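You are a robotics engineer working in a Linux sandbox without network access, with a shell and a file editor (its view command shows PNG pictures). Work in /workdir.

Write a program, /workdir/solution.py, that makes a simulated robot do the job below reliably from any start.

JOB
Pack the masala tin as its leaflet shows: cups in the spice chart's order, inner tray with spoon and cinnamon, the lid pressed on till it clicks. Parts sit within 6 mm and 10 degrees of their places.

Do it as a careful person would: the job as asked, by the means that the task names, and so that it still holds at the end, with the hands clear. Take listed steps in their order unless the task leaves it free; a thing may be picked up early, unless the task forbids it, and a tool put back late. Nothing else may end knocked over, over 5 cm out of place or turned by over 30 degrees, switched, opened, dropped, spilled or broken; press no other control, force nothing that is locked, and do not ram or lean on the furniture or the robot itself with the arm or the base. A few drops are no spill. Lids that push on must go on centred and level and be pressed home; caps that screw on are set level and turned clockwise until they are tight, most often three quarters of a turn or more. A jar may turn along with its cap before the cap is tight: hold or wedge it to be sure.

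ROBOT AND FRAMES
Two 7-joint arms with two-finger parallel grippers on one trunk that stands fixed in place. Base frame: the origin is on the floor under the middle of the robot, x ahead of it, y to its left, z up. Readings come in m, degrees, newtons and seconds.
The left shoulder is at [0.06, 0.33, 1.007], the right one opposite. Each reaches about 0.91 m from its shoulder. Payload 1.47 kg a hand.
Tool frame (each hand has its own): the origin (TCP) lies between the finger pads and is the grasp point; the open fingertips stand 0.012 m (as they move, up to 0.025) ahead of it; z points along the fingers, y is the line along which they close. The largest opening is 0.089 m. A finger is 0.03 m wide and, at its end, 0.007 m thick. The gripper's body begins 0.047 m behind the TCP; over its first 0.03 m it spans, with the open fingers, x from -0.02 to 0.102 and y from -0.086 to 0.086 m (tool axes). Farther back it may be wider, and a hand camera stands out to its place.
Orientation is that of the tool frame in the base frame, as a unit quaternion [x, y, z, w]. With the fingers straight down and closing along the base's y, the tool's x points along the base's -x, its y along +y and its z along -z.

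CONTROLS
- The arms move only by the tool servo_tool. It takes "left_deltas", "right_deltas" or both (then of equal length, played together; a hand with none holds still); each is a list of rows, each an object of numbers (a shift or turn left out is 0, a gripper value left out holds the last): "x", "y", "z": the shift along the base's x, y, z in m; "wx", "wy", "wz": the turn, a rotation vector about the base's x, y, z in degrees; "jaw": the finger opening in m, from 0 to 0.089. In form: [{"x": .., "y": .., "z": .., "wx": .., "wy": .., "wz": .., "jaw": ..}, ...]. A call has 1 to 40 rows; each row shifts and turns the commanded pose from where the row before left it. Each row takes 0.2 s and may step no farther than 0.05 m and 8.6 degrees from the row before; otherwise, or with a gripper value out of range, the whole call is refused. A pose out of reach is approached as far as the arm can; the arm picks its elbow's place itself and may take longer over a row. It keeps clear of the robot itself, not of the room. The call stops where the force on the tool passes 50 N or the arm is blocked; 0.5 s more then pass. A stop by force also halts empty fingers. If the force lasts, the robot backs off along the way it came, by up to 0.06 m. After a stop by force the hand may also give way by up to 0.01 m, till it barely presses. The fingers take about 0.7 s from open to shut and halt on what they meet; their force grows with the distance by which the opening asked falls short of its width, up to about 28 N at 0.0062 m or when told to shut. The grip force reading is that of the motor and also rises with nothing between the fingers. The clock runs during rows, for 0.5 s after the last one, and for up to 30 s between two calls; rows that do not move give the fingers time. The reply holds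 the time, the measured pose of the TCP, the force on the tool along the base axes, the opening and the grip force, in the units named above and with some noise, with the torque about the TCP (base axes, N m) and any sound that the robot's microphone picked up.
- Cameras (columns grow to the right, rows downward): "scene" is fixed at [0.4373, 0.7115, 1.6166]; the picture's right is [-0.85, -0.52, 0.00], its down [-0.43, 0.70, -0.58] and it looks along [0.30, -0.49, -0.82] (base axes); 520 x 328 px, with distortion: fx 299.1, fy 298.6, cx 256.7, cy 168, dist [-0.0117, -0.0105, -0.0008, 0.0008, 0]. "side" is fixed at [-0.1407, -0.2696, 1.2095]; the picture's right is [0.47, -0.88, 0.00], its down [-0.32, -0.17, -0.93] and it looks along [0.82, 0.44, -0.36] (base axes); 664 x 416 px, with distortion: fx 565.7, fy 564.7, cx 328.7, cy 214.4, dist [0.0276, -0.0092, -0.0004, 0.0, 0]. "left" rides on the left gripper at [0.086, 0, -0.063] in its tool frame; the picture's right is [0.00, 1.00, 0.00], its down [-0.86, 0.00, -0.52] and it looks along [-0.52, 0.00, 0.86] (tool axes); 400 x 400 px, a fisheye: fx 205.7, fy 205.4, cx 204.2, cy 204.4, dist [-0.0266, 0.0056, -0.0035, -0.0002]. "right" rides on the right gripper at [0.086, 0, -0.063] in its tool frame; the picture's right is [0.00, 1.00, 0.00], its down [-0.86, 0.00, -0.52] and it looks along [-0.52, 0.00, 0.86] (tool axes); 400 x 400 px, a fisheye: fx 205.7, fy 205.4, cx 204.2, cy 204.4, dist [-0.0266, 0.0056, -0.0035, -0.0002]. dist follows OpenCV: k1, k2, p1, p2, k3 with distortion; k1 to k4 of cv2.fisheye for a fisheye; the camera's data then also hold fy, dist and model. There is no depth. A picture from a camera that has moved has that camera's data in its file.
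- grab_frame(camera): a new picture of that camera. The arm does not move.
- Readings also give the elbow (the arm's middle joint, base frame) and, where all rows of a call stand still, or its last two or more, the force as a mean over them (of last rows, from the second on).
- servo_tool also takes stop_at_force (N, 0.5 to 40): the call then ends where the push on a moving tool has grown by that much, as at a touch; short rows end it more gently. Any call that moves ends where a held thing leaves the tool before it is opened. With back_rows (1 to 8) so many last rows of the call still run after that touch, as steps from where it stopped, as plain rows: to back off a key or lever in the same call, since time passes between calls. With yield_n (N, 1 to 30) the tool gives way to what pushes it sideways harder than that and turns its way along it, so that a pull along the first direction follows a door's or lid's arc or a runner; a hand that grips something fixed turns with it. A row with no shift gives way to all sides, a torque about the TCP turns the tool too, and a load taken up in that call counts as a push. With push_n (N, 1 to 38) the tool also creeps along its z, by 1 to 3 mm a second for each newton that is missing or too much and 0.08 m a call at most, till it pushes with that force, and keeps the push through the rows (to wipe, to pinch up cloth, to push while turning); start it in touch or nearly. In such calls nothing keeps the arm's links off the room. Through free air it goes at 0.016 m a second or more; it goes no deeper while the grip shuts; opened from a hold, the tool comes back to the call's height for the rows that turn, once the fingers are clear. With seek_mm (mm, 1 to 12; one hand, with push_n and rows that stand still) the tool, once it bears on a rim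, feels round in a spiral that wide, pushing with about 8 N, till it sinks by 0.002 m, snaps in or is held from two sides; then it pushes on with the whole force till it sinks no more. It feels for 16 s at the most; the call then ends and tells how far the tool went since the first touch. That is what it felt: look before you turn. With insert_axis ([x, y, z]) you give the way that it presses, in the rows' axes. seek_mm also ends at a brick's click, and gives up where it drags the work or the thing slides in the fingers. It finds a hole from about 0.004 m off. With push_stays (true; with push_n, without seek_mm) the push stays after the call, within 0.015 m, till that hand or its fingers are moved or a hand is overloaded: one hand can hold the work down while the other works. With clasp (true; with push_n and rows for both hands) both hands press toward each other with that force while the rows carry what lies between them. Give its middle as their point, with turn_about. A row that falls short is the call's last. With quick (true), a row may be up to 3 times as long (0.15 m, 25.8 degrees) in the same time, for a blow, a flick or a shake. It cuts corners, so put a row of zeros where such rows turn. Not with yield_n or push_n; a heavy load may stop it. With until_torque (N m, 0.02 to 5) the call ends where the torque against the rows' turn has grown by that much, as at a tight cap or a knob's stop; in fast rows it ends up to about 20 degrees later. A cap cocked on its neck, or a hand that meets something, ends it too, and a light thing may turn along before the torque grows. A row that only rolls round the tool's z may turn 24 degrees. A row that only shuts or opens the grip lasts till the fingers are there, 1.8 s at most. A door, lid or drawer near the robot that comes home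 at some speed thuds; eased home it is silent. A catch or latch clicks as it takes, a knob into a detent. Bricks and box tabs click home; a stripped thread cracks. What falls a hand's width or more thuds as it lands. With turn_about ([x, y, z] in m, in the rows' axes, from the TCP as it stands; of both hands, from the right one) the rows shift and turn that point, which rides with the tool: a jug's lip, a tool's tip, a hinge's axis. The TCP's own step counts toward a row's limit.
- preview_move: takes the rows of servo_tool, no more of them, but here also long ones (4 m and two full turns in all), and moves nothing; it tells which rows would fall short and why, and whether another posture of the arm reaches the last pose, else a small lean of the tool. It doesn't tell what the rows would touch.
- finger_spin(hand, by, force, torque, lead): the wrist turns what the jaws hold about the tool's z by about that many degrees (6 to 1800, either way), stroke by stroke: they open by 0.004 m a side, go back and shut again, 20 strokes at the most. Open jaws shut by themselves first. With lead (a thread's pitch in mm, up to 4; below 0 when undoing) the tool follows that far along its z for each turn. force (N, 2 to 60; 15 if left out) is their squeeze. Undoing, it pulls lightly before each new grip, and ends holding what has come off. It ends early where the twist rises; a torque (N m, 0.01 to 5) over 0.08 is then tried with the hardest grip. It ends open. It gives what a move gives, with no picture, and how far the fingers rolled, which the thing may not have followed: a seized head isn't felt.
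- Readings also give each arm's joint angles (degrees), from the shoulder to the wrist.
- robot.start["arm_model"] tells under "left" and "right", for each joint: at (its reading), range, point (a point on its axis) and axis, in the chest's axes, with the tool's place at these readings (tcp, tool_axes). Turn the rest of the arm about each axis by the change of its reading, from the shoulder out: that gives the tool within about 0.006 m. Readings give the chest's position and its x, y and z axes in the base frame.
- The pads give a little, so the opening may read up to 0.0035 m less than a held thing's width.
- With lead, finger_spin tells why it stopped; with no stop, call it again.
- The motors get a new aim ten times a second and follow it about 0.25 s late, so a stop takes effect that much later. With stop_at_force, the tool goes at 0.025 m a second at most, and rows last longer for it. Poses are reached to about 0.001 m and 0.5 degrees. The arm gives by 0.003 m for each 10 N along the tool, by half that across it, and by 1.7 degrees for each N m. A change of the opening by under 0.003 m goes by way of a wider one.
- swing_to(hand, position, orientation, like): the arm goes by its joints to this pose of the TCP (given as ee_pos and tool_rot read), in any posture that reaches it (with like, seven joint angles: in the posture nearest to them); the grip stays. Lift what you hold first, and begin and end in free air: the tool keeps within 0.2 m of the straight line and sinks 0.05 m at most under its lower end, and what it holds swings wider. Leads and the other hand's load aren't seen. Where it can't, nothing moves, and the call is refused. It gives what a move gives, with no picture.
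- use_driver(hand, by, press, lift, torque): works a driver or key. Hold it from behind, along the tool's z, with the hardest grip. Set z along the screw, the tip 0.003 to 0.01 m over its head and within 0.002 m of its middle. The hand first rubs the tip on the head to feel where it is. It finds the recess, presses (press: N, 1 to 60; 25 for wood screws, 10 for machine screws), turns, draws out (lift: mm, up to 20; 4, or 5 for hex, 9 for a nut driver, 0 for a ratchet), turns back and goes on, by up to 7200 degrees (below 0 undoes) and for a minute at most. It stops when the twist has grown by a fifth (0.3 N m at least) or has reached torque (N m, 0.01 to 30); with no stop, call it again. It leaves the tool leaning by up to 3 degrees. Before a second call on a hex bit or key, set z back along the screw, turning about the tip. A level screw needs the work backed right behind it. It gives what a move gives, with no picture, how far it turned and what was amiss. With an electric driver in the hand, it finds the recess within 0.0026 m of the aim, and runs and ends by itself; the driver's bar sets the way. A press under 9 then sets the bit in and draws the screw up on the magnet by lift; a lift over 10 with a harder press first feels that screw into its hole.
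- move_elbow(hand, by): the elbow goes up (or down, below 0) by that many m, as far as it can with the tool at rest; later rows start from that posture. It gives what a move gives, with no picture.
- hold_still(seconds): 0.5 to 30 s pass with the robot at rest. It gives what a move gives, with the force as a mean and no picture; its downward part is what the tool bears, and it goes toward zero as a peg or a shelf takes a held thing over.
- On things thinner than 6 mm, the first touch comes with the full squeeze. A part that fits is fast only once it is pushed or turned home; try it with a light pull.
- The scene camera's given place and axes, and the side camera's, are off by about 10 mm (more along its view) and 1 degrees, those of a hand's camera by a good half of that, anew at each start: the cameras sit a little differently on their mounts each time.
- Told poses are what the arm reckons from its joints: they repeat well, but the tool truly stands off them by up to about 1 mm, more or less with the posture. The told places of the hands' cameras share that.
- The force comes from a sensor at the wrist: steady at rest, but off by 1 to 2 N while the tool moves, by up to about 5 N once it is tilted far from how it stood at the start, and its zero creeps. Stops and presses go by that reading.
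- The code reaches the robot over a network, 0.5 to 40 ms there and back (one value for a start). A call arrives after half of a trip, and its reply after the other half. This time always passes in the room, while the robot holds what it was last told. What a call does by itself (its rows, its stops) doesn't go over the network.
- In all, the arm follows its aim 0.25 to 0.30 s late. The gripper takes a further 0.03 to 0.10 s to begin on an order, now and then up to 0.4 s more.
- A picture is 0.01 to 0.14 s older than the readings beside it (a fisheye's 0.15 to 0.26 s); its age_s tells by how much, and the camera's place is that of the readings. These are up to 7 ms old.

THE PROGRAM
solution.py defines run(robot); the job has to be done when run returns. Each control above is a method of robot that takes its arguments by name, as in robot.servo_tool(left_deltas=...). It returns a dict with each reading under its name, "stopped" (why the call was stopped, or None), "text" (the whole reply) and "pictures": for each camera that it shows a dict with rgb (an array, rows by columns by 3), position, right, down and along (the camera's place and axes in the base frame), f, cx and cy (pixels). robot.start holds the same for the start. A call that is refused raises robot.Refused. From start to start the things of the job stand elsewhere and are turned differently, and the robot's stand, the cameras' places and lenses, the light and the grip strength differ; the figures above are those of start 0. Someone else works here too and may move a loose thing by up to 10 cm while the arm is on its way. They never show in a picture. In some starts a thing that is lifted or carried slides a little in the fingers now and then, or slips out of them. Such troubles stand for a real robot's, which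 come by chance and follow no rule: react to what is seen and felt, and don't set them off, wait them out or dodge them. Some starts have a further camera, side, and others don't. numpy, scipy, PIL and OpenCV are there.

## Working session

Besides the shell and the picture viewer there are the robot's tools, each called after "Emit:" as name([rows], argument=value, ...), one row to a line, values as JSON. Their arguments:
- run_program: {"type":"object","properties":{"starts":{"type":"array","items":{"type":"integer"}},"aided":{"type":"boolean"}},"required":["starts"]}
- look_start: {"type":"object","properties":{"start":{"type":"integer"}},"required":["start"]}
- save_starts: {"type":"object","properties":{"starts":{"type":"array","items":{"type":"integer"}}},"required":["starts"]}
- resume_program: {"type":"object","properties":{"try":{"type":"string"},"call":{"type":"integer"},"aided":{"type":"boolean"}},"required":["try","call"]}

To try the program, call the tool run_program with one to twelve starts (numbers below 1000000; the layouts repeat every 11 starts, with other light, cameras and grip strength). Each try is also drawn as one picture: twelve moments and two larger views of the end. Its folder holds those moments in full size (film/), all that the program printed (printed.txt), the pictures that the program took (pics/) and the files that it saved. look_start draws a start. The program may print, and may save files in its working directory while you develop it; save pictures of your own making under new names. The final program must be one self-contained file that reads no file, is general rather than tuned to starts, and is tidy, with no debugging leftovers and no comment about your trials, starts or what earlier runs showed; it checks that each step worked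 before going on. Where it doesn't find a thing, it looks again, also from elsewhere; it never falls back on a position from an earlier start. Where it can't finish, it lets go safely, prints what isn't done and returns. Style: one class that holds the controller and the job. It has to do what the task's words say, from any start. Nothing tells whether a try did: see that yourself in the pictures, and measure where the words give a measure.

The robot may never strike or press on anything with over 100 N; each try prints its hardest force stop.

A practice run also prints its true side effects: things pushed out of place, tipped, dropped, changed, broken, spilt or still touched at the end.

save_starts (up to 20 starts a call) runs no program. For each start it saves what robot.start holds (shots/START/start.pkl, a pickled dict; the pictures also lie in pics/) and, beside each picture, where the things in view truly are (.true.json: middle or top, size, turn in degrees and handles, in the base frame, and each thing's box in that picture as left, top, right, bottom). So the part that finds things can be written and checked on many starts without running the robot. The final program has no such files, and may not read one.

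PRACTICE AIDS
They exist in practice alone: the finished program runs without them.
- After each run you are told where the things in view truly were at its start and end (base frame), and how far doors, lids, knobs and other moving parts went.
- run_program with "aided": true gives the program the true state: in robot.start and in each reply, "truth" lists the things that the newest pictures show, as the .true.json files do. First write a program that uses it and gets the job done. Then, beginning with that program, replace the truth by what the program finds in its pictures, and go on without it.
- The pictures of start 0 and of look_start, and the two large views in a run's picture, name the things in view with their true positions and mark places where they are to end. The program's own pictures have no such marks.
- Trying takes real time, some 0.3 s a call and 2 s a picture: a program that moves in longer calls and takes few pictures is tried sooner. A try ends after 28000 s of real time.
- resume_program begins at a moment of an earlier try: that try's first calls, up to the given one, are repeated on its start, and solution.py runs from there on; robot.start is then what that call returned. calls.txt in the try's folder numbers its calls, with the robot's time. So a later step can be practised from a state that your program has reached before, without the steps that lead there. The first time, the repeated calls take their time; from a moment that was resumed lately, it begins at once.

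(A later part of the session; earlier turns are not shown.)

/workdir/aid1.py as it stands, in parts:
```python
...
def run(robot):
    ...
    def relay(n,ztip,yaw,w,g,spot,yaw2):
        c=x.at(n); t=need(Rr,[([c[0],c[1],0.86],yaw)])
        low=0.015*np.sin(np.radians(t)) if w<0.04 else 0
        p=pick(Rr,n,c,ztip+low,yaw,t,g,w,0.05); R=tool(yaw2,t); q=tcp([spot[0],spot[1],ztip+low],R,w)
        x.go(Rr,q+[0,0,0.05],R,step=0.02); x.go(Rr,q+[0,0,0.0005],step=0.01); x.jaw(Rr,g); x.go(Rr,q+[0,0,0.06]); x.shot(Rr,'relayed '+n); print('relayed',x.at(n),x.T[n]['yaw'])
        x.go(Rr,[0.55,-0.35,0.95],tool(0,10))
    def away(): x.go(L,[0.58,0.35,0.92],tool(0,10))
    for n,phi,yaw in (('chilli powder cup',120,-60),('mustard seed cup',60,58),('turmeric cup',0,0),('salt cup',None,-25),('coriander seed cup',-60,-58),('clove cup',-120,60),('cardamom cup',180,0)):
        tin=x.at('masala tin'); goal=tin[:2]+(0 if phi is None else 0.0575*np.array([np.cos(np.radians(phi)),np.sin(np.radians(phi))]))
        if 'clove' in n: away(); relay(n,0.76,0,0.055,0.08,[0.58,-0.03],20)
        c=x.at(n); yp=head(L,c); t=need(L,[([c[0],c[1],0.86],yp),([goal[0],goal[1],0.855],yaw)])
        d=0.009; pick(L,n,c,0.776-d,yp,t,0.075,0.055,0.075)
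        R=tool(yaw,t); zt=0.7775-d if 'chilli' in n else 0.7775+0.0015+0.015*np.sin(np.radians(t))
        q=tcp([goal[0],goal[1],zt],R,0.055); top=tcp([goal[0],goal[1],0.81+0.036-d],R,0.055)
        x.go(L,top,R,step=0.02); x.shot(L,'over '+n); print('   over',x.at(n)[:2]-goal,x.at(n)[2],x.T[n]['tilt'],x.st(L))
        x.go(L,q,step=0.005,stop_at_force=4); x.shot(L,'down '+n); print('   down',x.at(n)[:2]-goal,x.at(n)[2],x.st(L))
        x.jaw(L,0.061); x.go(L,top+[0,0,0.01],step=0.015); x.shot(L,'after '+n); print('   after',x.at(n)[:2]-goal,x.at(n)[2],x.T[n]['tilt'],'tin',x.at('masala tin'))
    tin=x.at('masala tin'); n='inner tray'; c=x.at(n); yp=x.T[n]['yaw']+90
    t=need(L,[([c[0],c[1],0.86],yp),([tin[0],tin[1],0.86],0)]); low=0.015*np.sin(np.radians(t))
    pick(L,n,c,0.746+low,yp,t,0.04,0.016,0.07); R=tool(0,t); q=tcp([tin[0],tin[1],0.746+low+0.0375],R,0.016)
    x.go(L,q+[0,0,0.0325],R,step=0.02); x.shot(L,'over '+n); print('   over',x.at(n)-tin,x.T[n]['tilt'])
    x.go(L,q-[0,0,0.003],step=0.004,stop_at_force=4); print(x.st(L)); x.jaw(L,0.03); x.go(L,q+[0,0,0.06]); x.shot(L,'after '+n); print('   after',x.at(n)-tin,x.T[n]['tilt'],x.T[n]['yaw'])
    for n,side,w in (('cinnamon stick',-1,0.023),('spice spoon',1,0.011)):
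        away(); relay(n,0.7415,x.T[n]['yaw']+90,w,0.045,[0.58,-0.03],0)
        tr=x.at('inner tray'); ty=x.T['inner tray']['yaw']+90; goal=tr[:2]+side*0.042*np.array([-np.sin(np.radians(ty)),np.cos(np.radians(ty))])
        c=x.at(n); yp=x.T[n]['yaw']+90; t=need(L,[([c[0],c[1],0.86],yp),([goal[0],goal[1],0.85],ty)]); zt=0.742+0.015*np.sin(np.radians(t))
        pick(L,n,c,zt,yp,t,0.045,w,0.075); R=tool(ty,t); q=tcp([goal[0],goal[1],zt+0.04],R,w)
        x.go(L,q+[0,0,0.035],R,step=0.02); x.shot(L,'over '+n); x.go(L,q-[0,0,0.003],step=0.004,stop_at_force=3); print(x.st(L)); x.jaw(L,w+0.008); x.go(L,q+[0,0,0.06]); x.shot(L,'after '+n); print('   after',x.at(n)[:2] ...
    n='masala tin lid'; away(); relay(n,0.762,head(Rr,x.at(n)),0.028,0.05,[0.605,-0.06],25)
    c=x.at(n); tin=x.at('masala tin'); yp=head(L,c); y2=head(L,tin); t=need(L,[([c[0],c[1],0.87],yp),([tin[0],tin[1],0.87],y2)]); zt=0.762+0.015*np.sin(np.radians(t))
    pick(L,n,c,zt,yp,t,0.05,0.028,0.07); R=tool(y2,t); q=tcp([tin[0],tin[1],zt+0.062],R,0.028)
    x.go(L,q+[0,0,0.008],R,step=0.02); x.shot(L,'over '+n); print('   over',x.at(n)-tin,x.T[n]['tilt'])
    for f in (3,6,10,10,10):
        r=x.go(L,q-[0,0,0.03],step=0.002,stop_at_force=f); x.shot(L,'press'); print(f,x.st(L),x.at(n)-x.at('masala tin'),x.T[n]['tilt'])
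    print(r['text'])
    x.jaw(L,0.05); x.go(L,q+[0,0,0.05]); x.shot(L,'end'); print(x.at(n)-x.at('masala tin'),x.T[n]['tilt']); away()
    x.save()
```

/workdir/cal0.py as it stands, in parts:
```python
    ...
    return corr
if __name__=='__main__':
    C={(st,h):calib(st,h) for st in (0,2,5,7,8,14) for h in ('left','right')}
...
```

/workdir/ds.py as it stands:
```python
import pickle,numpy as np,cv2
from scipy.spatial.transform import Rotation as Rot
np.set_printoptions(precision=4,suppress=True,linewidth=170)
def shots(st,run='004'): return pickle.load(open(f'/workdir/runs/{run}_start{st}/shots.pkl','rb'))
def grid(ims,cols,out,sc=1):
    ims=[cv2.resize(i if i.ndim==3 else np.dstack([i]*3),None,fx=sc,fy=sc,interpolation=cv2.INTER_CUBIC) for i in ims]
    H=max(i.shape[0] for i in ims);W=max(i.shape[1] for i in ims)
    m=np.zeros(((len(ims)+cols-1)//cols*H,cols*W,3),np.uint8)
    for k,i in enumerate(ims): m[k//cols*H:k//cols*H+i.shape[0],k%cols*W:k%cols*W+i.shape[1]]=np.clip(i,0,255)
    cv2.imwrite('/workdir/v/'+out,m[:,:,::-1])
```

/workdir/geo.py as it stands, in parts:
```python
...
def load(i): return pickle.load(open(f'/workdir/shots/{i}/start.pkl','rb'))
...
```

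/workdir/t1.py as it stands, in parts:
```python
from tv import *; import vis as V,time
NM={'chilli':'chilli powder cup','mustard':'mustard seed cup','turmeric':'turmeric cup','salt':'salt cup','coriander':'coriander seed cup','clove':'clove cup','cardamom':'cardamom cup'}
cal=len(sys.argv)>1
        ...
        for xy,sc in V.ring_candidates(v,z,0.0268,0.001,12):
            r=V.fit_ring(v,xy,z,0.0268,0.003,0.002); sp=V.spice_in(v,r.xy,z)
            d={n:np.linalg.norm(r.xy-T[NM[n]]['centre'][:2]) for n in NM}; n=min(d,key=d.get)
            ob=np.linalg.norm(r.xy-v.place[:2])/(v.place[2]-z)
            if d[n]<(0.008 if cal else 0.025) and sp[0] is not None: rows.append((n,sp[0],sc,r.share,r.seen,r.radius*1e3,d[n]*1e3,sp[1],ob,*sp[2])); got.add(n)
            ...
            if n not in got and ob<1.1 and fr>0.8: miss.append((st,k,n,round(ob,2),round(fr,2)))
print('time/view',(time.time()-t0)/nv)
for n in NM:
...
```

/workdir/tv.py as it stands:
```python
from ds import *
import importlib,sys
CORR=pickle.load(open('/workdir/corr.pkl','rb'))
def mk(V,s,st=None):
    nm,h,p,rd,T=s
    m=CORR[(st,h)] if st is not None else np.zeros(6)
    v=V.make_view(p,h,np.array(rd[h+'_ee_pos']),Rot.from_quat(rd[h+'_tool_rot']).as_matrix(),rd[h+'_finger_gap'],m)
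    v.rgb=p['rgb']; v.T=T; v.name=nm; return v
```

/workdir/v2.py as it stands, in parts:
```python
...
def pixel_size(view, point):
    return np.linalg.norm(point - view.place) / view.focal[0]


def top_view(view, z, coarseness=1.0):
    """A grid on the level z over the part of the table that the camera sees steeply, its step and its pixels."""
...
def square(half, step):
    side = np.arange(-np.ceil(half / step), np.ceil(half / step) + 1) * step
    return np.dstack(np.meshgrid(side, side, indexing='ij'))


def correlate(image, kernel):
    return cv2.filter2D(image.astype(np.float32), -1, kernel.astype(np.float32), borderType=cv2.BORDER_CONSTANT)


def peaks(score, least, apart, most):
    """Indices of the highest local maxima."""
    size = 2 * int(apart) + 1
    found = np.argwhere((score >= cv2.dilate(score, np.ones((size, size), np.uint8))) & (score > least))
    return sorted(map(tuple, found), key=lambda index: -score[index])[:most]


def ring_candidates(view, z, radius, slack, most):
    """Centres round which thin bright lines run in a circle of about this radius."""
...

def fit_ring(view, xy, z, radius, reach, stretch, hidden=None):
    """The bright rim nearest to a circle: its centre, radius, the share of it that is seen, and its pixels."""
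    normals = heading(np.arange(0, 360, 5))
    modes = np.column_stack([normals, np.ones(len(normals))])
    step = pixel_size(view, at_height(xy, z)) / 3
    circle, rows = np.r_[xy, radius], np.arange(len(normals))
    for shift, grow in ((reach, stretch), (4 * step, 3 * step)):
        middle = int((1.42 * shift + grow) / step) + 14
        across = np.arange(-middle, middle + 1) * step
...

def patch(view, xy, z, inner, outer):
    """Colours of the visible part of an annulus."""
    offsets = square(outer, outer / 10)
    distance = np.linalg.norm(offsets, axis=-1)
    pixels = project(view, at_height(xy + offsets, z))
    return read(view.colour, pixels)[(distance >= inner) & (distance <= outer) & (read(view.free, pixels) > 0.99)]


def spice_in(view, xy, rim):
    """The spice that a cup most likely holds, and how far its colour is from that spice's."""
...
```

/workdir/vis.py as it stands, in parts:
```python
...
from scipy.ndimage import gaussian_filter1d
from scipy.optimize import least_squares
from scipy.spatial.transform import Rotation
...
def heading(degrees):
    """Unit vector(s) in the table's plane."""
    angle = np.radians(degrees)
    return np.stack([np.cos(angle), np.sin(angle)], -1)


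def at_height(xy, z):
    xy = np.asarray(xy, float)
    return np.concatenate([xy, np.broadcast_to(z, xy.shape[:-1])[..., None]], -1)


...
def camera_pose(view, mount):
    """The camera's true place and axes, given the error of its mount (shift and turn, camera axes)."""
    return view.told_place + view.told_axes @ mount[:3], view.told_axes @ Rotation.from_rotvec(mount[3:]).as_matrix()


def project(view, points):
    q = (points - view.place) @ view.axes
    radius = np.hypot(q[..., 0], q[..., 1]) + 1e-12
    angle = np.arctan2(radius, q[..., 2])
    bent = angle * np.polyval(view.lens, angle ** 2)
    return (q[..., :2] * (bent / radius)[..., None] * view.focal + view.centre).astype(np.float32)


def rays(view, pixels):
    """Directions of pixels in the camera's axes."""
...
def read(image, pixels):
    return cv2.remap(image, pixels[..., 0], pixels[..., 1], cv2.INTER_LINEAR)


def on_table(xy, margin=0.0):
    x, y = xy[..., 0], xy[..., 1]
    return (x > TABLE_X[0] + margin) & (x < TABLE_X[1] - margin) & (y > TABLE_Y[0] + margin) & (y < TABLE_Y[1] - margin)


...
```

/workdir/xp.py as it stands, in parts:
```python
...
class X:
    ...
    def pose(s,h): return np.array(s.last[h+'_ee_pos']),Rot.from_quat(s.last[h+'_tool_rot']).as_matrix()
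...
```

```bash
cd /workdir && python3 - <<'E'
s=open('v2.py').read()
a=s.index('def fit_ring'); b=s.index('def patch')
s=s[:a]+'''def fit_ring(view, xy, z, radius, reach, stretch, solid=False, hidden=None):
    """The bright rim (or, if solid, the edge of a bright disc) nearest to a level circle."""
    normals = heading(np.arange(0, 360, 4))
    modes = np.column_stack([normals, np.ones(len(normals))])
    step = pixel_size(view, at_height(xy, z)) / 3
    circle, rows = np.r_[xy, radius], np.arange(len(normals))
    for shift, grow in ((reach, stretch), (4 * step, 3 * step)):
        middle = int((1.42 * shift + grow) / step) + 14
        across = np.arange(-middle, middle + 1) * step
        points = at_height(circle[:2] + normals[:, None] * (circle[2] + across)[None, :, None], z)
        pixels = project(view, points)
        free = read(view.free, pixels) > 0.99
        if hidden is not None:
            free &= ~hidden(points)
        slope = gaussian_filter1d(read(view.bright, pixels), 3.0, axis=1, order=1 if solid else 2)
        response = -(35 if solid else 180) * slope * free
        tries = np.stack(np.meshgrid(*(np.linspace(-span, span, 2 * int(np.clip(span / step / 2, 3, 12)) + 1)
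                                       for span in (shift, shift, grow))), -1).reshape(-1, 3)
        columns = np.rint(tries @ modes.T / step).astype(int) + middle
        scores = np.tanh(response)[rows, columns].mean(1)
        best = scores.argmax()
        origin, circle = circle, circle + tries[best]
    window = response[rows[:, None], columns[best][:, None] + np.arange(-4, 5)]
    top = window[:, 1:-1].argmax(1) + 1
    before, peak, after = (window[rows, top + k] for k in (-1, 0, 1))
    good = (peak > 0.3) & (peak >= before) & (peak >= after)
    fraction = np.clip(0.5 * (before - after) / np.minimum(before - 2 * peak + after, -1e-9), -1, 1)
    outward = (columns[best] - middle + top - 4 + fraction) * step
    for _ in range(4):
        miss = outward - modes @ (circle - origin)
        root = np.sqrt(good * np.tanh(np.abs(peak)) / (1 + (miss / (1.5 * step)) ** 2))
        circle = circle + np.linalg.lstsq(modes * root[:, None], miss * root, rcond=0.05)[0]
    good &= np.abs(outward - modes @ (circle - origin)) < 2.5 * step
    edge = project(view, at_height(origin[:2] + normals * (origin[2] + outward)[:, None], z))[good]
    seen = free[rows, columns[best]].mean()
    return SimpleNamespace(xy=circle[:2], radius=circle[2], score=scores[best] / max(seen, 0.3), seen=seen, edge=edge)


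'''+s[b:]
open('v2.py','w').write(s)
s=open('t1.py').read()
s=s.replace("r.share","r.score").replace("sp=V.spice_in(v,r.xy,z)\n","sp=V.spice_in(v,r.xy,z)\n            if sp[0]=='salt': r=V.fit_ring(v,r.xy,z,0.0277,0.003,0.002,True)\n")
open('t1.py','w').write(s)
E
cat v1.py v2.py > vis.py; python3 t1.py cal | cut -c1-150 | grep -v max | head -33
cat > t2.py <<'E'
from tv import *; import vis as V,time
cal=len(sys.argv)>1
K={'masala tin':(0.8015,0.0884,False),'inner tray':(0.7505,0.0852,True),'masala tin lid':(0.752,0.0935,True)}
rows=[];false=[];miss=[];t0=time.time();nv=0
for st in(0,2,5,7,8,14):
    S=shots(st); T={}
    for s in S: T.update(s[4])
    for k,s in enumerate(S):
        v=mk(V,s,st if cal else None); nv+=1
        for n,(z,R,solid) in K.items():
            got=0; c=np.array(T[n]['centre'][:2])
            for xy,sc in V.ring_candidates(v,z,R,0.002,3):
                r=V.fit_ring(v,xy,z,R,0.006,0.003 if cal else 0.006,solid); d=np.linalg.norm(r.xy-c); ob=np.linalg.norm(r.xy-v.place[:2])/(v.place[2]-z)
                zk=0.778 if 'lid' in n else 0.759 if 'tray' in n else 0.744
                a=V.patch(v,r.xy,zk,0,0.005); b=V.patch(v,r.xy,zk,0.010,0.012); e=V.patch(v,r.xy,zk,0.025,0.04)
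                f=[np.median(q[:,0]) if len(q) else np.nan for q in (a,b,e)]+[np.median(e[:,1]) if len(e) else np.nan]
                if d<(0.008 if cal else 0.025): rows.append((n,sc,r.score,r.seen,r.radius*1e3,d*1e3,ob,*f)); got=1
                elif ob<1.1 and r.seen>0.5 and r.xy[0]<0.88: false.append((st,k,n,round(sc,2),round(r.score,2),round(r.seen,2),round(r.radius*1e3,1),round(ob,2),r.xy.round(3).tolist(),np.round(f,2).tolist()))
            ob=np.linalg.norm(c-v.place[:2])/(v.place[2]-z); fr=V.read(v.free,V.project(v,V.at_height(c+R*V.heading(np.arange(0,360,10)),z))[None]).mean()
            if not got and ob<1.0 and fr>0.7: miss.append((st,k,n,round(ob,2),round(fr,2)))
print('time/view',(time.time()-t0)/nv)
for n in K:
    a=np.array([r[1:] for r in rows if r[0]==n and r[6]<1.0 and r[3]>0.55]); print(n,len(a)); print('  min',np.nanmin(a,0).round(2),'\n  med',np.nanmedian(a,0).round(2),'\n  max',np.nanmax(a,0).round(2))
print('miss',miss); print('false',len(false))
for f in sorted(false,key=lambda f:-f[4])[:14]: print(*f)
E
python3 t2.py cal
```

```text
time/view 0.11919542374434294
chilli 31 wrong []
  min [ 0.71  0.78  1.   26.32  0.37  0.24  0.15 -0.5   0.47 -0.13  0.03] 
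  med [ 0.79  0.94  1.   26.84  0.86  0.85  0.46 -0.31  0.56 -0.08  0.05] 
mustard 32 wrong []
  min [ 0.66  0.94  0.74 26.41  0.06  0.3   0.23 -0.95 -0.23 -0.22  0.05] 
  med [ 0.88  0.99  1.   26.73  0.96  0.9   0.63 -0.59 -0.2  -0.19  0.07] 
turmeric 27 wrong []
  min [ 0.54  0.78  0.64 26.13  0.13  0.37  0.24  0.24  0.01  0.55  0.03] 
  med [ 0.76  0.94  1.   26.7   0.89  0.82  0.53  0.53  0.03  0.65  0.04] 
salt 35 wrong []
  min [ 0.28  0.51  0.61 22.57  0.41  0.41  0.17  0.78 -0.29 -0.21  0.02] 
  med [ 0.56  0.81  1.   27.77  1.85  0.61  0.71  0.92 -0.24 -0.17  0.04] 
coriander 16 wrong []
  min [ 0.63  0.85  1.   26.68  0.33  0.43  0.16 -0.19 -0.13  0.09  0.1 ] 
  med [ 0.77  0.94  1.   26.86  0.87  1.19  0.53  0.15 -0.12  0.12  0.17] 
clove 33 wrong []
  min [ 0.5   0.73  0.7  26.66  0.53  0.2   0.13 -0.51 -0.04 -0.12  0.05] 
  med [ 0.8   0.92  1.   27.07  1.14  0.75  0.65 -0.25  0.04 -0.06  0.09] 
cardamom 18 wrong []
  min [ 0.49  0.9   0.62 26.72  0.14  0.59  0.26 -0.13 -0.49  0.27  0.11] 
  med [ 0.77  0.97  1.   26.92  0.91  1.12  0.71  0.15 -0.47  0.35  0.14] 
miss []
false 300
8 10 clove 0.45 0.6 0.81 25.4 1.0 0.58 [0.575, -0.199]
8 1 salt 0.27 0.53 1.0 26.1 1.4 1.09 [0.687, -0.017]
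7 0 clove 0.4 0.47 1.0 25.6 1.9 0.73 [0.6, 0.319]
5 8 salt 0.42 0.46 0.96 28.4 1.9 0.58 [0.787, 0.341]
14 0 coriander 0.34 0.46 1.0 25.7 3.3 1.01 [0.588, 0.253]
0 0 mustard 0.31 0.44 0.73 29.0 1.2 0.68 [0.599, 0.339]
2 4 mustard 0.27 0.44 0.86 26.3 2.5 0.78 [0.502, 0.319]
8 0 coriander 0.41 0.44 1.0 26.1 2.9 0.83 [0.604, 0.299]
2 1 salt 0.31 0.43 1.0 25.2 1.1 0.31 [0.715, 0.302]
time/view 0.2728373165483828
masala tin 26
  min [ 0.96  0.89  0.77 87.86  0.17  0.3   0.49  0.49  0.5  -0.27] 
  med [ 1.14  0.97  0.99 88.29  1.11  0.59  0.8   0.79  0.72 -0.23] 
  max [ 1.36  1.    1.   89.1   2.23  0.98  1.13  1.1   1.07 -0.18]
inner tray 27
  min [ 0.52  0.95  0.56 85.04  0.04  0.42 -0.53  0.19  0.45 -0.28] 
  med [ 0.7   0.98  1.   85.54  1.1   0.57 -0.39  0.37  0.55 -0.23] 
  max [ 1.1   0.99  1.   86.37  2.9   0.99  0.22  1.34  1.3  -0.2 ]
masala tin lid 34
  min [ 0.56  0.78  0.62 93.6   0.17  0.22 -0.57 -0.55  0.27 -0.31] 
  med [ 0.8   0.87  1.   94.71  1.26  0.54 -0.38 -0.32  0.48 -0.23] 
  max [ 1.07  0.98  1.   95.74  2.97  0.97  0.2   0.21  1.38 -0.15]
miss []
false 437
7 14 inner tray 0.52 0.65 0.53 89.0 0.57 [0.789, -0.093] [-0.8199999928474426, -0.3799999952316284, 0.5899999737739563, -0.20000000298023224]
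7 16 inner tray 0.54 0.64 0.61 89.2 1.09 [0.789, -0.094] [-0.8500000238418579, -0.03999999910593033, 0.5, -0.25]
0 13 inner tray 0.48 0.63 0.77 94.2 1.08 [0.771, -0.072] [-0.800000011920929, -0.5299999713897705, 0.5199999809265137, -0.25]
2 5 masala tin lid 0.38 0.61 0.52 88.7 0.73 [0.747, 0.359] [0.4699999988079071, 0.4399999976158142, 0.41999998688697815, -0.20000000298023224]
5 13 inner tray 0.48 0.6 0.79 94.1 0.97 [0.747, -0.074] [-0.8700000047683716, -0.4000000059604645, 0.5199999809265137, -0.25999999046325684]
14 13 inner tray 0.46 0.58 0.79 94.7 1.05 [0.786, -0.088] [-0.550000011920929, -0.3100000023841858, 0.5, -0.23999999463558197]
0 10 inner tray 0.53 0.57 1.0 93.4 0.87 [0.772, -0.073] [-0.49000000953674316, -0.49000000953674316, 0.5899999737739563, -0.25]
5 16 inner tray 0.43 0.56 0.71 89.7 1.01 [0.752, -0.072] [-0.8999999761581421, -0.17000000178813934, 0.8799999952316284, -0.30000001192092896]
7 13 inner tray 0.48 0.55 0.81 96.3 1.02 [0.796, -0.089] [-0.3799999952316284, -0.44999998807907104, 0.4300000071525574, -0.25]
8 13 inner tray 0.42 0.55 0.82 93.5 0.95 [0.74, -0.086] [-0.9200000166893005, -0.44999998807907104, 0.49000000953674316, -0.25999999046325684]
0 16 inner tray 0.5 0.53 0.81 89.1 1.02 [0.777, -0.072] [-0.9100000262260437, -0.23000000417232513, 0.7300000190734863, -0.27000001072883606]
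5 10 inner tray 0.45 0.53 1.0 93.2 0.83 [0.745, -0.075] [-0.5400000214576721, -0.27000001072883606, 0.6399999856948853, -0.25999999046325684]
14 10 inner tray 0.51 0.53 1.0 93.6 0.85 [0.784, -0.088] [-0.5, -0.3499999940395355, 0.5400000214576721, -0.23999999463558197]
2 10 inner tray 0.45 0.52 1.0 93.2 0.92 [0.8, -0.073] [-0.6399999856948853, -0.3400000035762787, 0.5199999809265137, -0.23999999463558197]
```

```bash
cd /workdir && cat > v3.py <<'E'


# The mix of the colour channels in which each long thing stands out, and its own colour.
STICKS = {'cinnamon': ((-0.1, 2.0, -0.75), (0.0, 0.10, 0.03)), 'spoon': ((0.03, -0.6, 1.0), (0.5, -0.06, 0.13))}
STICK_HEIGHT = 0.008


def turned(points, degrees):
    cos, sin = heading(degrees)
    return points @ np.array([[cos, sin], [-sin, cos]])


def depth_in(name, local):
    """How far points lie inside the outline of the cinnamon or the spoon, whose bowl is toward +x."""
    along, across = local[..., 0], np.abs(local[..., 1])
    if name == 'cinnamon':
        return np.minimum(0.037 - np.abs(along), 0.0115 - across)
    return np.maximum(0.013 - np.hypot(along - 0.025, across), np.minimum(0.0055 - across, 0.026 - np.abs(along + 0.012)))


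def stick_candidates(view, name, z):
    """Places and turns at which the top view is most like the thing's outline."""
    grid, step, pixels = top_view(view, z, 1.5)
    image = read(view.colour @ np.float32(STICKS[name][0]), pixels) * (read(view.free, pixels) > 0.99)
    offsets = square(0.047, step)
    best, turn = np.zeros(image.shape, np.float32), np.zeros(image.shape)
    for yaw in range(0, 180 if name == 'cinnamon' else 360, 10):
        depth = depth_in(name, turned(offsets, -yaw))
        window = (depth > -0.008) / np.sum(depth > -0.008)
        shape = (depth > 0) - np.sum(window * (depth > 0))
        spread = correlate(image ** 2, window) - correlate(image, window) ** 2
        score = correlate(image, window * shape) / np.sqrt((spread + 0.03 ** 2) * np.sum(window * shape ** 2))
        turn[score > best] = yaw
        best = np.maximum(best, score).astype(np.float32)
    return [(grid[index], turn[index]) for index in peaks(best * on_table(grid), 0.4, 0.02 / step, 3)]


def fit_stick(view, name, xy, yaw, z):
    """The place and turn near these at which the picture is most like the thing's outline."""
    image = view.colour @ np.float32(STICKS[name][0])
    local = square(0.046, 0.001)
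    depth = depth_in(name, local)
    local, depth = local[depth > -0.007][None], depth[depth > -0.007]
    shape = np.clip(depth / 0.002, -0.5, 0.5)

    def pixels(pose):
        return project(view, at_height(pose[:2] / 1000 + turned(local, pose[2]), z))

    def unlikeness(pose):
        where = pixels(pose)
        (own, shared), (_, spread) = np.cov(shape, read(image, where)[0], aweights=read(view.free, where)[0] + 1e-6)
        return -shared / np.sqrt(own * (spread + 0.02 ** 2))

    start = np.r_[np.multiply(xy, 1000), yaw]
    fit = minimize(unlikeness, start, method='Nelder-Mead',
                   options={'initial_simplex': start + np.vstack([np.zeros(3), 3 * np.eye(3)]), 'xatol': 0.1, 'fatol': 1e-3})
    where = pixels(fit.x)
    free = read(view.free, where)[0] > 0.99
    inside = read(view.colour, where)[0][free & (depth > 0.002)]
    colour = np.median(inside, axis=0) if len(inside) else np.full(3, np.inf)
    return SimpleNamespace(xy=fit.x[:2] / 1000, yaw=fit.x[2], score=-fit.fun, seen=free.mean(),
                           misfit=np.linalg.norm((colour - STICKS[name][1]) / (0.3, 0.07, 0.1)), colour=colour)


def frames_yaw(view, xy, z):
    """The direction of the tray's two frames, and how clearly it stands out."""
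    along = np.linspace(-0.038, 0.038, 20)
    across = np.arange(-0.008, 0.0081, 0.0004)
    lines = np.concatenate([np.dstack(np.meshgrid(along, offset + across, indexing='ij'))
                            for offset in (-0.0595, -0.025, 0.025, 0.0595)])
    blur = pixel_size(view, at_height(xy, z)) / 0.0004
    yaws, scores = np.arange(-90, 90, 0.5), []
    for yaw in yaws:
        pixels = project(view, at_height(xy + turned(lines, yaw), z))
        bend = gaussian_filter1d(read(view.bright, pixels), blur, axis=1, order=2) * blur ** 2 * (read(view.free, pixels) > 0.99)
        straight = np.tanh(bend / 0.02).reshape(4, len(along), -1).mean(1)
        scores.append(np.mean(straight[:, 10:-10] ** 2))
    scores = gaussian_filter1d(scores, 2.0, mode='wrap')
    return yaws[scores.argmax()], scores.max() / np.median(scores)
E
sed -i 's/from scipy.optimize import least_squares/from scipy.optimize import least_squares, minimize/' v1.py; cat v1.py v2.py v3.py > vis.py
cat > t3.py <<'E'
from tv import *; import vis as V,time
cal=len(sys.argv)>1
K={'cinnamon':'cinnamon stick','spoon':'spice spoon'}
rows=[];false=[];miss=[];t0=time.time();nv=0;tr=[]
for st in(0,2,5,7,8,14):
    S=shots(st); T={}
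    for s in S: T.update(s[4])
    for k,s in enumerate(S):
        v=mk(V,s,st if cal else None); nv+=1
        t=T['inner tray']; c=np.array(t['centre'][:2])
        if np.linalg.norm(c-v.place[:2])/(v.place[2]-0.75)<0.9:
            r=V.fit_ring(v,c,0.7505,0.0855,0.012,0.004,True)
            if r.score>0.8 and r.seen>0.7: y,q=V.frames_yaw(v,r.xy,0.745); tr.append((round(y-t['yaw']-90,1),round(q,1)))
        for n,tn in K.items():
            got=0; c=np.array(T[tn]['centre'][:2]); z=0.748
            for xy,yaw in V.stick_candidates(v,n,z):
                r=V.fit_stick(v,n,xy,yaw,z); d=np.linalg.norm(r.xy-c); ob=np.linalg.norm(r.xy-v.place[:2])/(v.place[2]-z); per=180 if n=='cinnamon' else 360
                dy=(r.yaw-T[tn]['yaw']-90+per/2)%per-per/2
                if d<(0.008 if cal else 0.025): rows.append((n,r.score,r.seen,r.misfit,d*1e3,dy,ob,*r.colour)); got=1
                elif ob<1.15 and r.seen>0.7 and r.xy[0]<0.88 and r.misfit<3: false.append((st,k,n,round(r.score,2),round(r.seen,2),round(r.misfit,1),round(ob,2),r.xy.round(3).tolist()))
            ob=np.linalg.norm(c-v.place[:2])/(v.place[2]-z); fr=V.read(v.free,V.project(v,V.at_height(c+0.035*V.heading(np.arange(0,360,10)),z))[None]).mean()
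            if not got and ob<1.1 and fr>0.9: miss.append((st,k,n,round(ob,2),round(fr,2)))
print('time/view',(time.time()-t0)/nv); print(np.array(tr).T)
for n in K:
    a=np.array([r[1:] for r in rows if r[0]==n and r[6]<1.15 and r[2]>0.7]); print(n,len(a)); print('  min',np.nanmin(a,0).round(2),'\n  med',np.nanmedian(a,0).round(2),'\n  max',np.nanmax(a,0).round(2))
print('miss',miss); print('false',len(false))
for f in sorted(false,key=lambda f:-f[3])[:10]: print(*f)
E
python3 t3.py cal
```

```text
time/view 1.6922240831233837
[[ 0.5  0.5  0.  -0.5  0.5 -0.5  0.  -0.5 -1.  -0.5 -0.5 -0.5  0.5  0.   0.5  0.5  0.   0.   0.   0.   0.5  0.   0.5  0.   0. ]
 [21.8  9.9 12.9 14.9 12.2 18.1 17.1 13.9 16.  23.5 16.8  8.2 13.5  9.2 14.4 10.8 10.4 16.5 11.6 22.4  8.6 17.2  7.6 12.  14.7]]
cinnamon 35
  min [ 0.72  0.71  0.19  0.05 -1.95  0.03 -0.38  0.06 -0.03] 
  med [ 0.85  1.    1.13  1.55  0.05  0.5  -0.13  0.15  0.08] 
  max [0.92 1.   2.93 5.74 1.87 1.14 0.08 0.24 0.22]
spoon 41
  min [   0.63    0.8     0.07    0.19 -173.02    0.12    0.12   -0.08    0.08] 
  med [ 0.82  1.    0.85  2.01  0.    0.54  0.38 -0.03  0.17] 
  max [0.91 1.   2.06 6.8  5.04 1.1  0.58 0.02 0.25]
miss []
false 132
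0 11 cinnamon 0.65 1.0 2.8 1.09 [0.684, 0.229]
7 11 cinnamon 0.65 1.0 2.9 1.05 [0.732, 0.221]
8 0 cinnamon 0.65 1.0 1.3 1.02 [0.878, 0.329]
8 1 cinnamon 0.65 1.0 1.2 0.85 [0.877, 0.335]
14 11 cinnamon 0.64 1.0 3.0 1.07 [0.731, 0.214]
8 4 cinnamon 0.63 1.0 1.5 1.07 [0.877, 0.343]
2 5 cinnamon 0.62 0.86 2.1 0.85 [0.52, 0.389]
5 1 cinnamon 0.61 1.0 2.0 0.6 [0.512, 0.184]
5 7 cinnamon 0.61 1.0 2.3 0.29 [0.661, 0.196]
5 17 cinnamon 0.61 1.0 1.5 1.07 [0.683, 0.082]
```

```bash
cd /workdir && cat > t4.py <<'E'
from tv import *; import vis as V,time
from scipy.optimize import least_squares
NM={'chilli':'chilli powder cup','mustard':'mustard seed cup','turmeric':'turmeric cup','salt':'salt cup','coriander':'coriander seed cup','clove':'clove cup','cardamom':'cardamom cup','tin':'masala tin','tray':'inner tray','lid':'masala tin lid'}
RING={n:(0.7755,0.0268,False) for n in NM}; RING.update(salt=(0.7755,0.0277,True),tin=(0.8015,0.0884,False),tray=(0.7505,0.0855,True),lid=(0.752,0.0947,True))
import os
if not os.path.exists('obs.pkl'):
    O={}
    for st in(0,2,5,7,8,14):
        S=shots(st); T={}
        for s in S: T.update(s[4])
        O[st]=[]
        for k,s in enumerate(S):
            v=mk(V,s,st)
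            for n,(z,R,solid) in RING.items():
                c=np.array(T[NM[n]]['centre'][:2]); ob=np.linalg.norm(c-v.place[:2])/(v.place[2]-z)
                if ob>1.1: continue
                r=V.fit_ring(v,c,z,R,0.004,0.002,solid)
                if r.score>0.65 and r.seen>0.6: O[st].append(V.SimpleNamespace(k=k,name=n,hand=v.hand,told_place=v.told_place,told_axes=v.told_axes,rays=V.rays(v,r.edge.astype(float)),true=c))
    pickle.dump(O,open('obs.pkl','wb'))
O=pickle.load(open('obs.pkl','rb'))
def hit(o,m,z):
    c,R=V.camera_pose(o,m); w=o.rays@R.T; t=(z-c[2])/w[:,2]; return c[:2]+w[:,:2]*t[:,None],t
def ba(obs,W,sr):
    names=sorted({o.name for o in obs})
    def res(x):
        out=[x[:12]/np.tile([.006]*3+[.01]*3,2)*2]
        th=x[12:].reshape(-1,3)
        for o in obs:
            i=names.index(o.name); Q,t=hit(o,x[:6] if o.hand=='left' else x[6:12],RING[o.name][0])
            out.append(W.get(o.name,1)*(np.linalg.norm(Q-th[i,:2],axis=1)-RING[o.name][1]-th[i,2])/t*205)
        out.append(th[:,2]/sr); return np.concatenate(out)
    x0=np.r_[np.zeros(12),np.ravel([[*[o.true for o in obs if o.name==n][0],0] for n in names])]
    r=least_squares(res,x0,loss='soft_l1',f_scale=0.3,x_scale=0.001); return r.x
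def centre(o,m):
    Q,t=hit(o,m,RING[o.name][0]); r=least_squares(lambda x:np.linalg.norm(Q-x[:2],axis=1)-x[2],[*o.true,RING[o.name][1]],loss='soft_l1',f_scale=3e-4,x_scale=1e-3); return r.x
if __name__=='__main__':
  for lab,ks,W,sr in (('survey all',[0,1,2,3,4,10,11,12,13],{},1e-4),('survey ridge only',[0,1,2,3,4,10,11,12,13],dict(salt=0.01,tray=0.01,lid=0.01),1e-4),('survey w',[0,1,2,3,4,10,11,12,13],dict(salt=0.2,tray=0.5,lid=0.2),1e-4),('all w',range(18),dict(salt=0.2,tray=0.5,lid=0.2),1e-4)):
    E={'left':[],'right':[]}
    for st in O:
        x=ba([o for o in O[st] if o.k in ks],W,sr)
        for o in O[st]:
            if o.k in(5,6,7,8,9,14,15,16,17) and o.name not in('salt','lid'): c=centre(o,x[:6] if o.hand=='left' else x[6:12]); E[o.hand].append(np.r_[c[:2]-o.true,c[2]/RING[o.name][1]/10-0.1]*1e3)
    print(lab)
    for h in E: e=np.array(E[h]); print('  ',h,len(e),'mean',e.mean(0).round(2),'std',e.std(0).round(2),'max',np.abs(e).max(0).round(2))
E
time python3 t4.py
```

```text
survey all
   left 43 mean [-0.81 -0.13  0.31] std [0.83 0.85 0.6 ] max [2.83 2.7  1.51]
   right 7 mean [-0.42 -0.24 -0.26] std [0.66 0.7  0.54] max [1.27 1.12 0.94]
survey ridge only
   left 43 mean [-0.97 -0.09  0.44] std [0.8  0.89 0.6 ] max [2.98 2.89 1.62]
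   right 7 mean [-1.   -0.19  0.26] std [0.84 0.8  0.49] max [2.56 1.22 0.99]
survey w
   left 43 mean [-0.91 -0.11  0.4 ] std [0.8  0.87 0.6 ] max [2.91 2.77 1.57]
   right 7 mean [-0.89 -0.21  0.16] std [0.78 0.77 0.46] max [2.22 1.2  0.98]
all w
   left 43 mean [-0.71  0.01  0.25] std [0.85 0.77 0.6 ] max [2.73 2.29 1.47]
   right 7 mean [-0.58 -0.28  0.05] std [0.55 0.72 0.33] max [1.36 1.27 0.52]
real	0m16.200s
user	0m30.794s
sys	0m0.128s
```

```bash
cd /workdir && cat > t5.py <<'E'
from t4 import *
for n in ('lid','tray','salt','tin','chilli'):
    out=[]
    for st in O:
        m={h:CORR[(st,h)] for h in('left','right')}; ob=[o for o in O[st] if o.name==n]
        def res(x): 
            r=[]
            for o in ob: Q,t=hit(o,m[o.hand],x[3]); r.append((np.linalg.norm(Q-x[:2],axis=1)-x[2])/t*205)
            return np.concatenate(r)
        r=least_squares(res,[*ob[0].true,RING[n][1],RING[n][0]],loss='soft_l1',f_scale=0.3,x_scale=1e-3); out.append(np.r_[r.x[:2]-ob[0].true,r.x[2:]]*1e3)
    print(n,np.mean(out,0).round(1),np.std(out,0).round(1))
S=shots(2,'006')
for i,s in enumerate(S):
    w=s[0].split(' ',1)
    if len(w)<2 or w[0] not in('held','over','down'): continue
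    v=mk(V,s,2); t=v.T[w[1]]; n=[k for k in NM if NM[k]==w[1]]
    if n:
        n=n[0]; z,R,solid=RING[n]; z=z-0.74+t['foot_top_z'][0]; 
        for solid,R in (((False,0.0268),(True,0.0277)) if n=='salt' else ((solid,R),)):
            r=V.fit_ring(v,np.array(t['centre'][:2]),z,R,0.005,0.003,solid); k=R/r.radius; c=v.place+k*(np.r_[r.xy,z]-v.place)
            print(s[0],solid,'%.2f %.2f'%(r.score,r.seen),((r.xy-t['centre'][:2])*1e3).round(1),((c-np.r_[t['centre'][:2],z])*1e3).round(1))
    else:
        n='cinnamon' if 'cinn' in w[1] else 'spoon'; r=V.fit_stick(v,n,np.array(t['centre'][:2])+0.002,t['yaw']+90,t['foot_top_z'][0]+0.008); print(s[0],'%.2f %.2f'%(r.score,r.seen),((r.xy-t['centre'][:2])*1e3).round(1),round(r.yaw-t['yaw']-90,1))
for i in (19,24,32,37):
    v=mk(V,S[i],2); print(S[i][0]); z=0.7795
    for xy,sc in V.ring_candidates(v,z,0.0268,0.001,12):
        r=V.fit_ring(v,xy,z,0.0268,0.003,0.002); sp=V.spice_in(v,r.xy,z)
        if r.score>0.4 and sp[0]: print('   ',sp[0],'%.1f sc %.2f %.2f seen %.2f r %.1f'%(sp[1],sc,r.score,r.seen,r.radius*1e3),((r.xy-v.T[NM[sp[0]]]['centre'][:2])*1e3).round(1))
E
python3 t5.py
```

```text
lid [ -0.1   0.1  94.1 753.1] [0.6 0.6 0.2 0.7]
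tray [ -0.7   0.4  85.  751.7] [0.8 0.7 0.2 0.2]
salt [  0.3  -0.3  27.6 777. ] [0.8 0.6 0.2 0.6]
tin [ -0.7   0.4  88.3 801.6] [0.6 0.6 0.1 0.4]
chilli [ -0.5   0.4  26.9 775. ] [0.4 0.5 0.1 1.2]
held chilli powder cup False 0.98 1.00 [-1.1  0.2] [-1.2  0.3 -0.2]
over chilli powder cup False 0.95 1.00 [-1.6 -0.1] [-0.3  0.5  1.2]
down chilli powder cup False 0.00 0.00 [-6.2 -6.2] [-34.1 -19.1 -13.7]
held mustard seed cup False 0.99 0.70 [-0.   0.9] [-0.8  0.9 -1.6]
over mustard seed cup False 0.86 0.68 [-1.1  0.4] [-0.6  1.   1.6]
down mustard seed cup False 0.91 0.67 [-1.9  0.1] [-1.1  1.2  2.8]
held turmeric cup False 0.84 0.69 [ 0.1 -0. ] [ 0.2 -0.   0.1]
over turmeric cup False 0.86 0.69 [-1.2  0.7] [-1.   0.7  0.3]
down turmeric cup False 0.85 0.63 [-0.7 -0.1] [ 3.1 -0.2  6.9]
held salt cup False 0.57 0.69 [ 0.7 -0.5] [-1.5  1.3 -3.6]
held salt cup True 0.58 0.64 [ 0.8 -0.3] [-1.3  1.4 -3.4]
over salt cup False 0.59 0.63 [-1.2  1.7] [0.7 0.7 2.7]
over salt cup True 0.68 0.61 [-1.4  1.2] [0.3 0.3 2.5]
down salt cup False 0.61 0.66 [-1.7  1.1] [-1.   0.7  1. ]
down salt cup True 0.68 0.62 [-2.   1.2] [-1.3  0.8  1. ]
held coriander seed cup False 0.92 0.69 [-0.4  0.7] [-0.3  0.7  0.3]
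over coriander seed cup False 0.78 0.68 [0.4 1.4] [0.5 1.3 0.2]
down coriander seed cup False 0.66 0.66 [-1.4  0.8] [-0.5 -0.7  3.2]
held clove cup False 0.96 0.66 [-2.1 -0.1] [-2.2 -0.1 -0.1]
held clove cup False 0.93 0.68 [-0.6  0.8] [-1.   1.  -0.4]
over clove cup False 0.88 0.68 [-1.3 -0.3] [-1.   0.2  0.5]
down clove cup False 0.91 0.67 [-1.  -0.6] [-0.8 -0.3  0.4]
held cardamom cup False 0.86 0.67 [-0.6  0.6] [-0.1  0.7  0.5]
over cardamom cup False 0.83 0.67 [-1.   0.1] [0.1 0.1 1. ]
down cardamom cup False 0.87 0.67 [-1.9  0. ] [-0.1  0.   1.6]
held inner tray True 0.96 0.63 [-2.   0.3] [-1.1  0.3  1.1]
over inner tray True 0.94 0.63 [-2.1 -0.2] [-1.4 -0.3  0.8]
held cinnamon stick 0.58 0.62 [2.1 0.1] 0.5
held cinnamon stick 0.57 0.67 [2.2 0.2] 0.3
over cinnamon stick 0.80 0.66 [ 0.5 -0.4] 0.3
held spice spoon 0.89 0.48 [-5.  -9.3] 22.4
held spice spoon 0.63 0.53 [-0.4 -0. ] 0.3
over spice spoon 0.83 0.48 [  1.2 -11.2] 26.2
held masala tin lid True 0.75 0.68 [-1.  -0.6] [-1.6 -0.8 -1.5]
held masala tin lid True 0.82 0.78 [-1.9  0.9] [-1.4  0.6  0.7]
over masala tin lid True 0.71 0.78 [-1.8  1. ] [-1.1  0.8  1.1]
after salt cup
    chilli 1.9 sc 0.98 0.82 seen 1.00 r 26.1 [4.1 1.7]
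    mustard 0.8 sc 0.92 0.90 seen 1.00 r 26.8 [ 0.8 -0.3]
    turmeric 1.8 sc 0.79 0.80 seen 1.00 r 27.3 [-0.9 -0.4]
    salt 0.8 sc 0.61 0.51 seen 1.00 r 28.5 [-0.  -1.7]
after coriander seed cup
    chilli 1.5 sc 0.84 0.75 seen 1.00 r 26.0 [ 3.8 -0. ]
    coriander 1.1 sc 0.80 0.86 seen 1.00 r 27.6 [-0.6 -0.7]
    salt 0.5 sc 0.67 0.56 seen 1.00 r 26.1 [0.1 1.2]
    mustard 0.9 sc 0.51 0.96 seen 0.50 r 26.5 [ 0.2 -1. ]
    turmeric 0.9 sc 0.46 0.57 seen 0.73 r 27.3 [-1.1 -1.2]
after clove cup
    clove 1.1 sc 1.05 0.92 seen 1.00 r 26.8 [-0.5  0.4]
    mustard 0.5 sc 1.03 0.93 seen 1.00 r 27.0 [-1.4 -0.8]
    coriander 1.0 sc 0.88 0.82 seen 1.00 r 26.9 [-0.4 -0.5]
    turmeric 1.9 sc 0.76 0.86 seen 1.00 r 27.8 [-1.1  1.1]
    salt 0.8 sc 0.66 0.80 seen 1.00 r 27.9 [-1.4  0.3]
    salt 1.0 sc 0.32 0.75 seen 0.40 r 27.4 [162.8   9.1]
after cardamom cup
    clove 1.5 sc 1.08 0.95 seen 1.00 r 26.7 [-0.3 -0.1]
    mustard 1.1 sc 1.05 0.93 seen 1.00 r 27.2 [-1.   0.2]
    cardamom 1.0 sc 1.03 0.92 seen 1.00 r 26.9 [-0.4  1. ]
    coriander 0.5 sc 0.82 0.80 seen 1.00 r 26.8 [-0.2 -0.4]
    turmeric 3.5 sc 0.77 0.79 seen 1.00 r 27.8 [-1.7  1.4]
    salt 1.0 sc 0.60 0.68 seen 1.00 r 28.0 [-0.5  1.4]
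```

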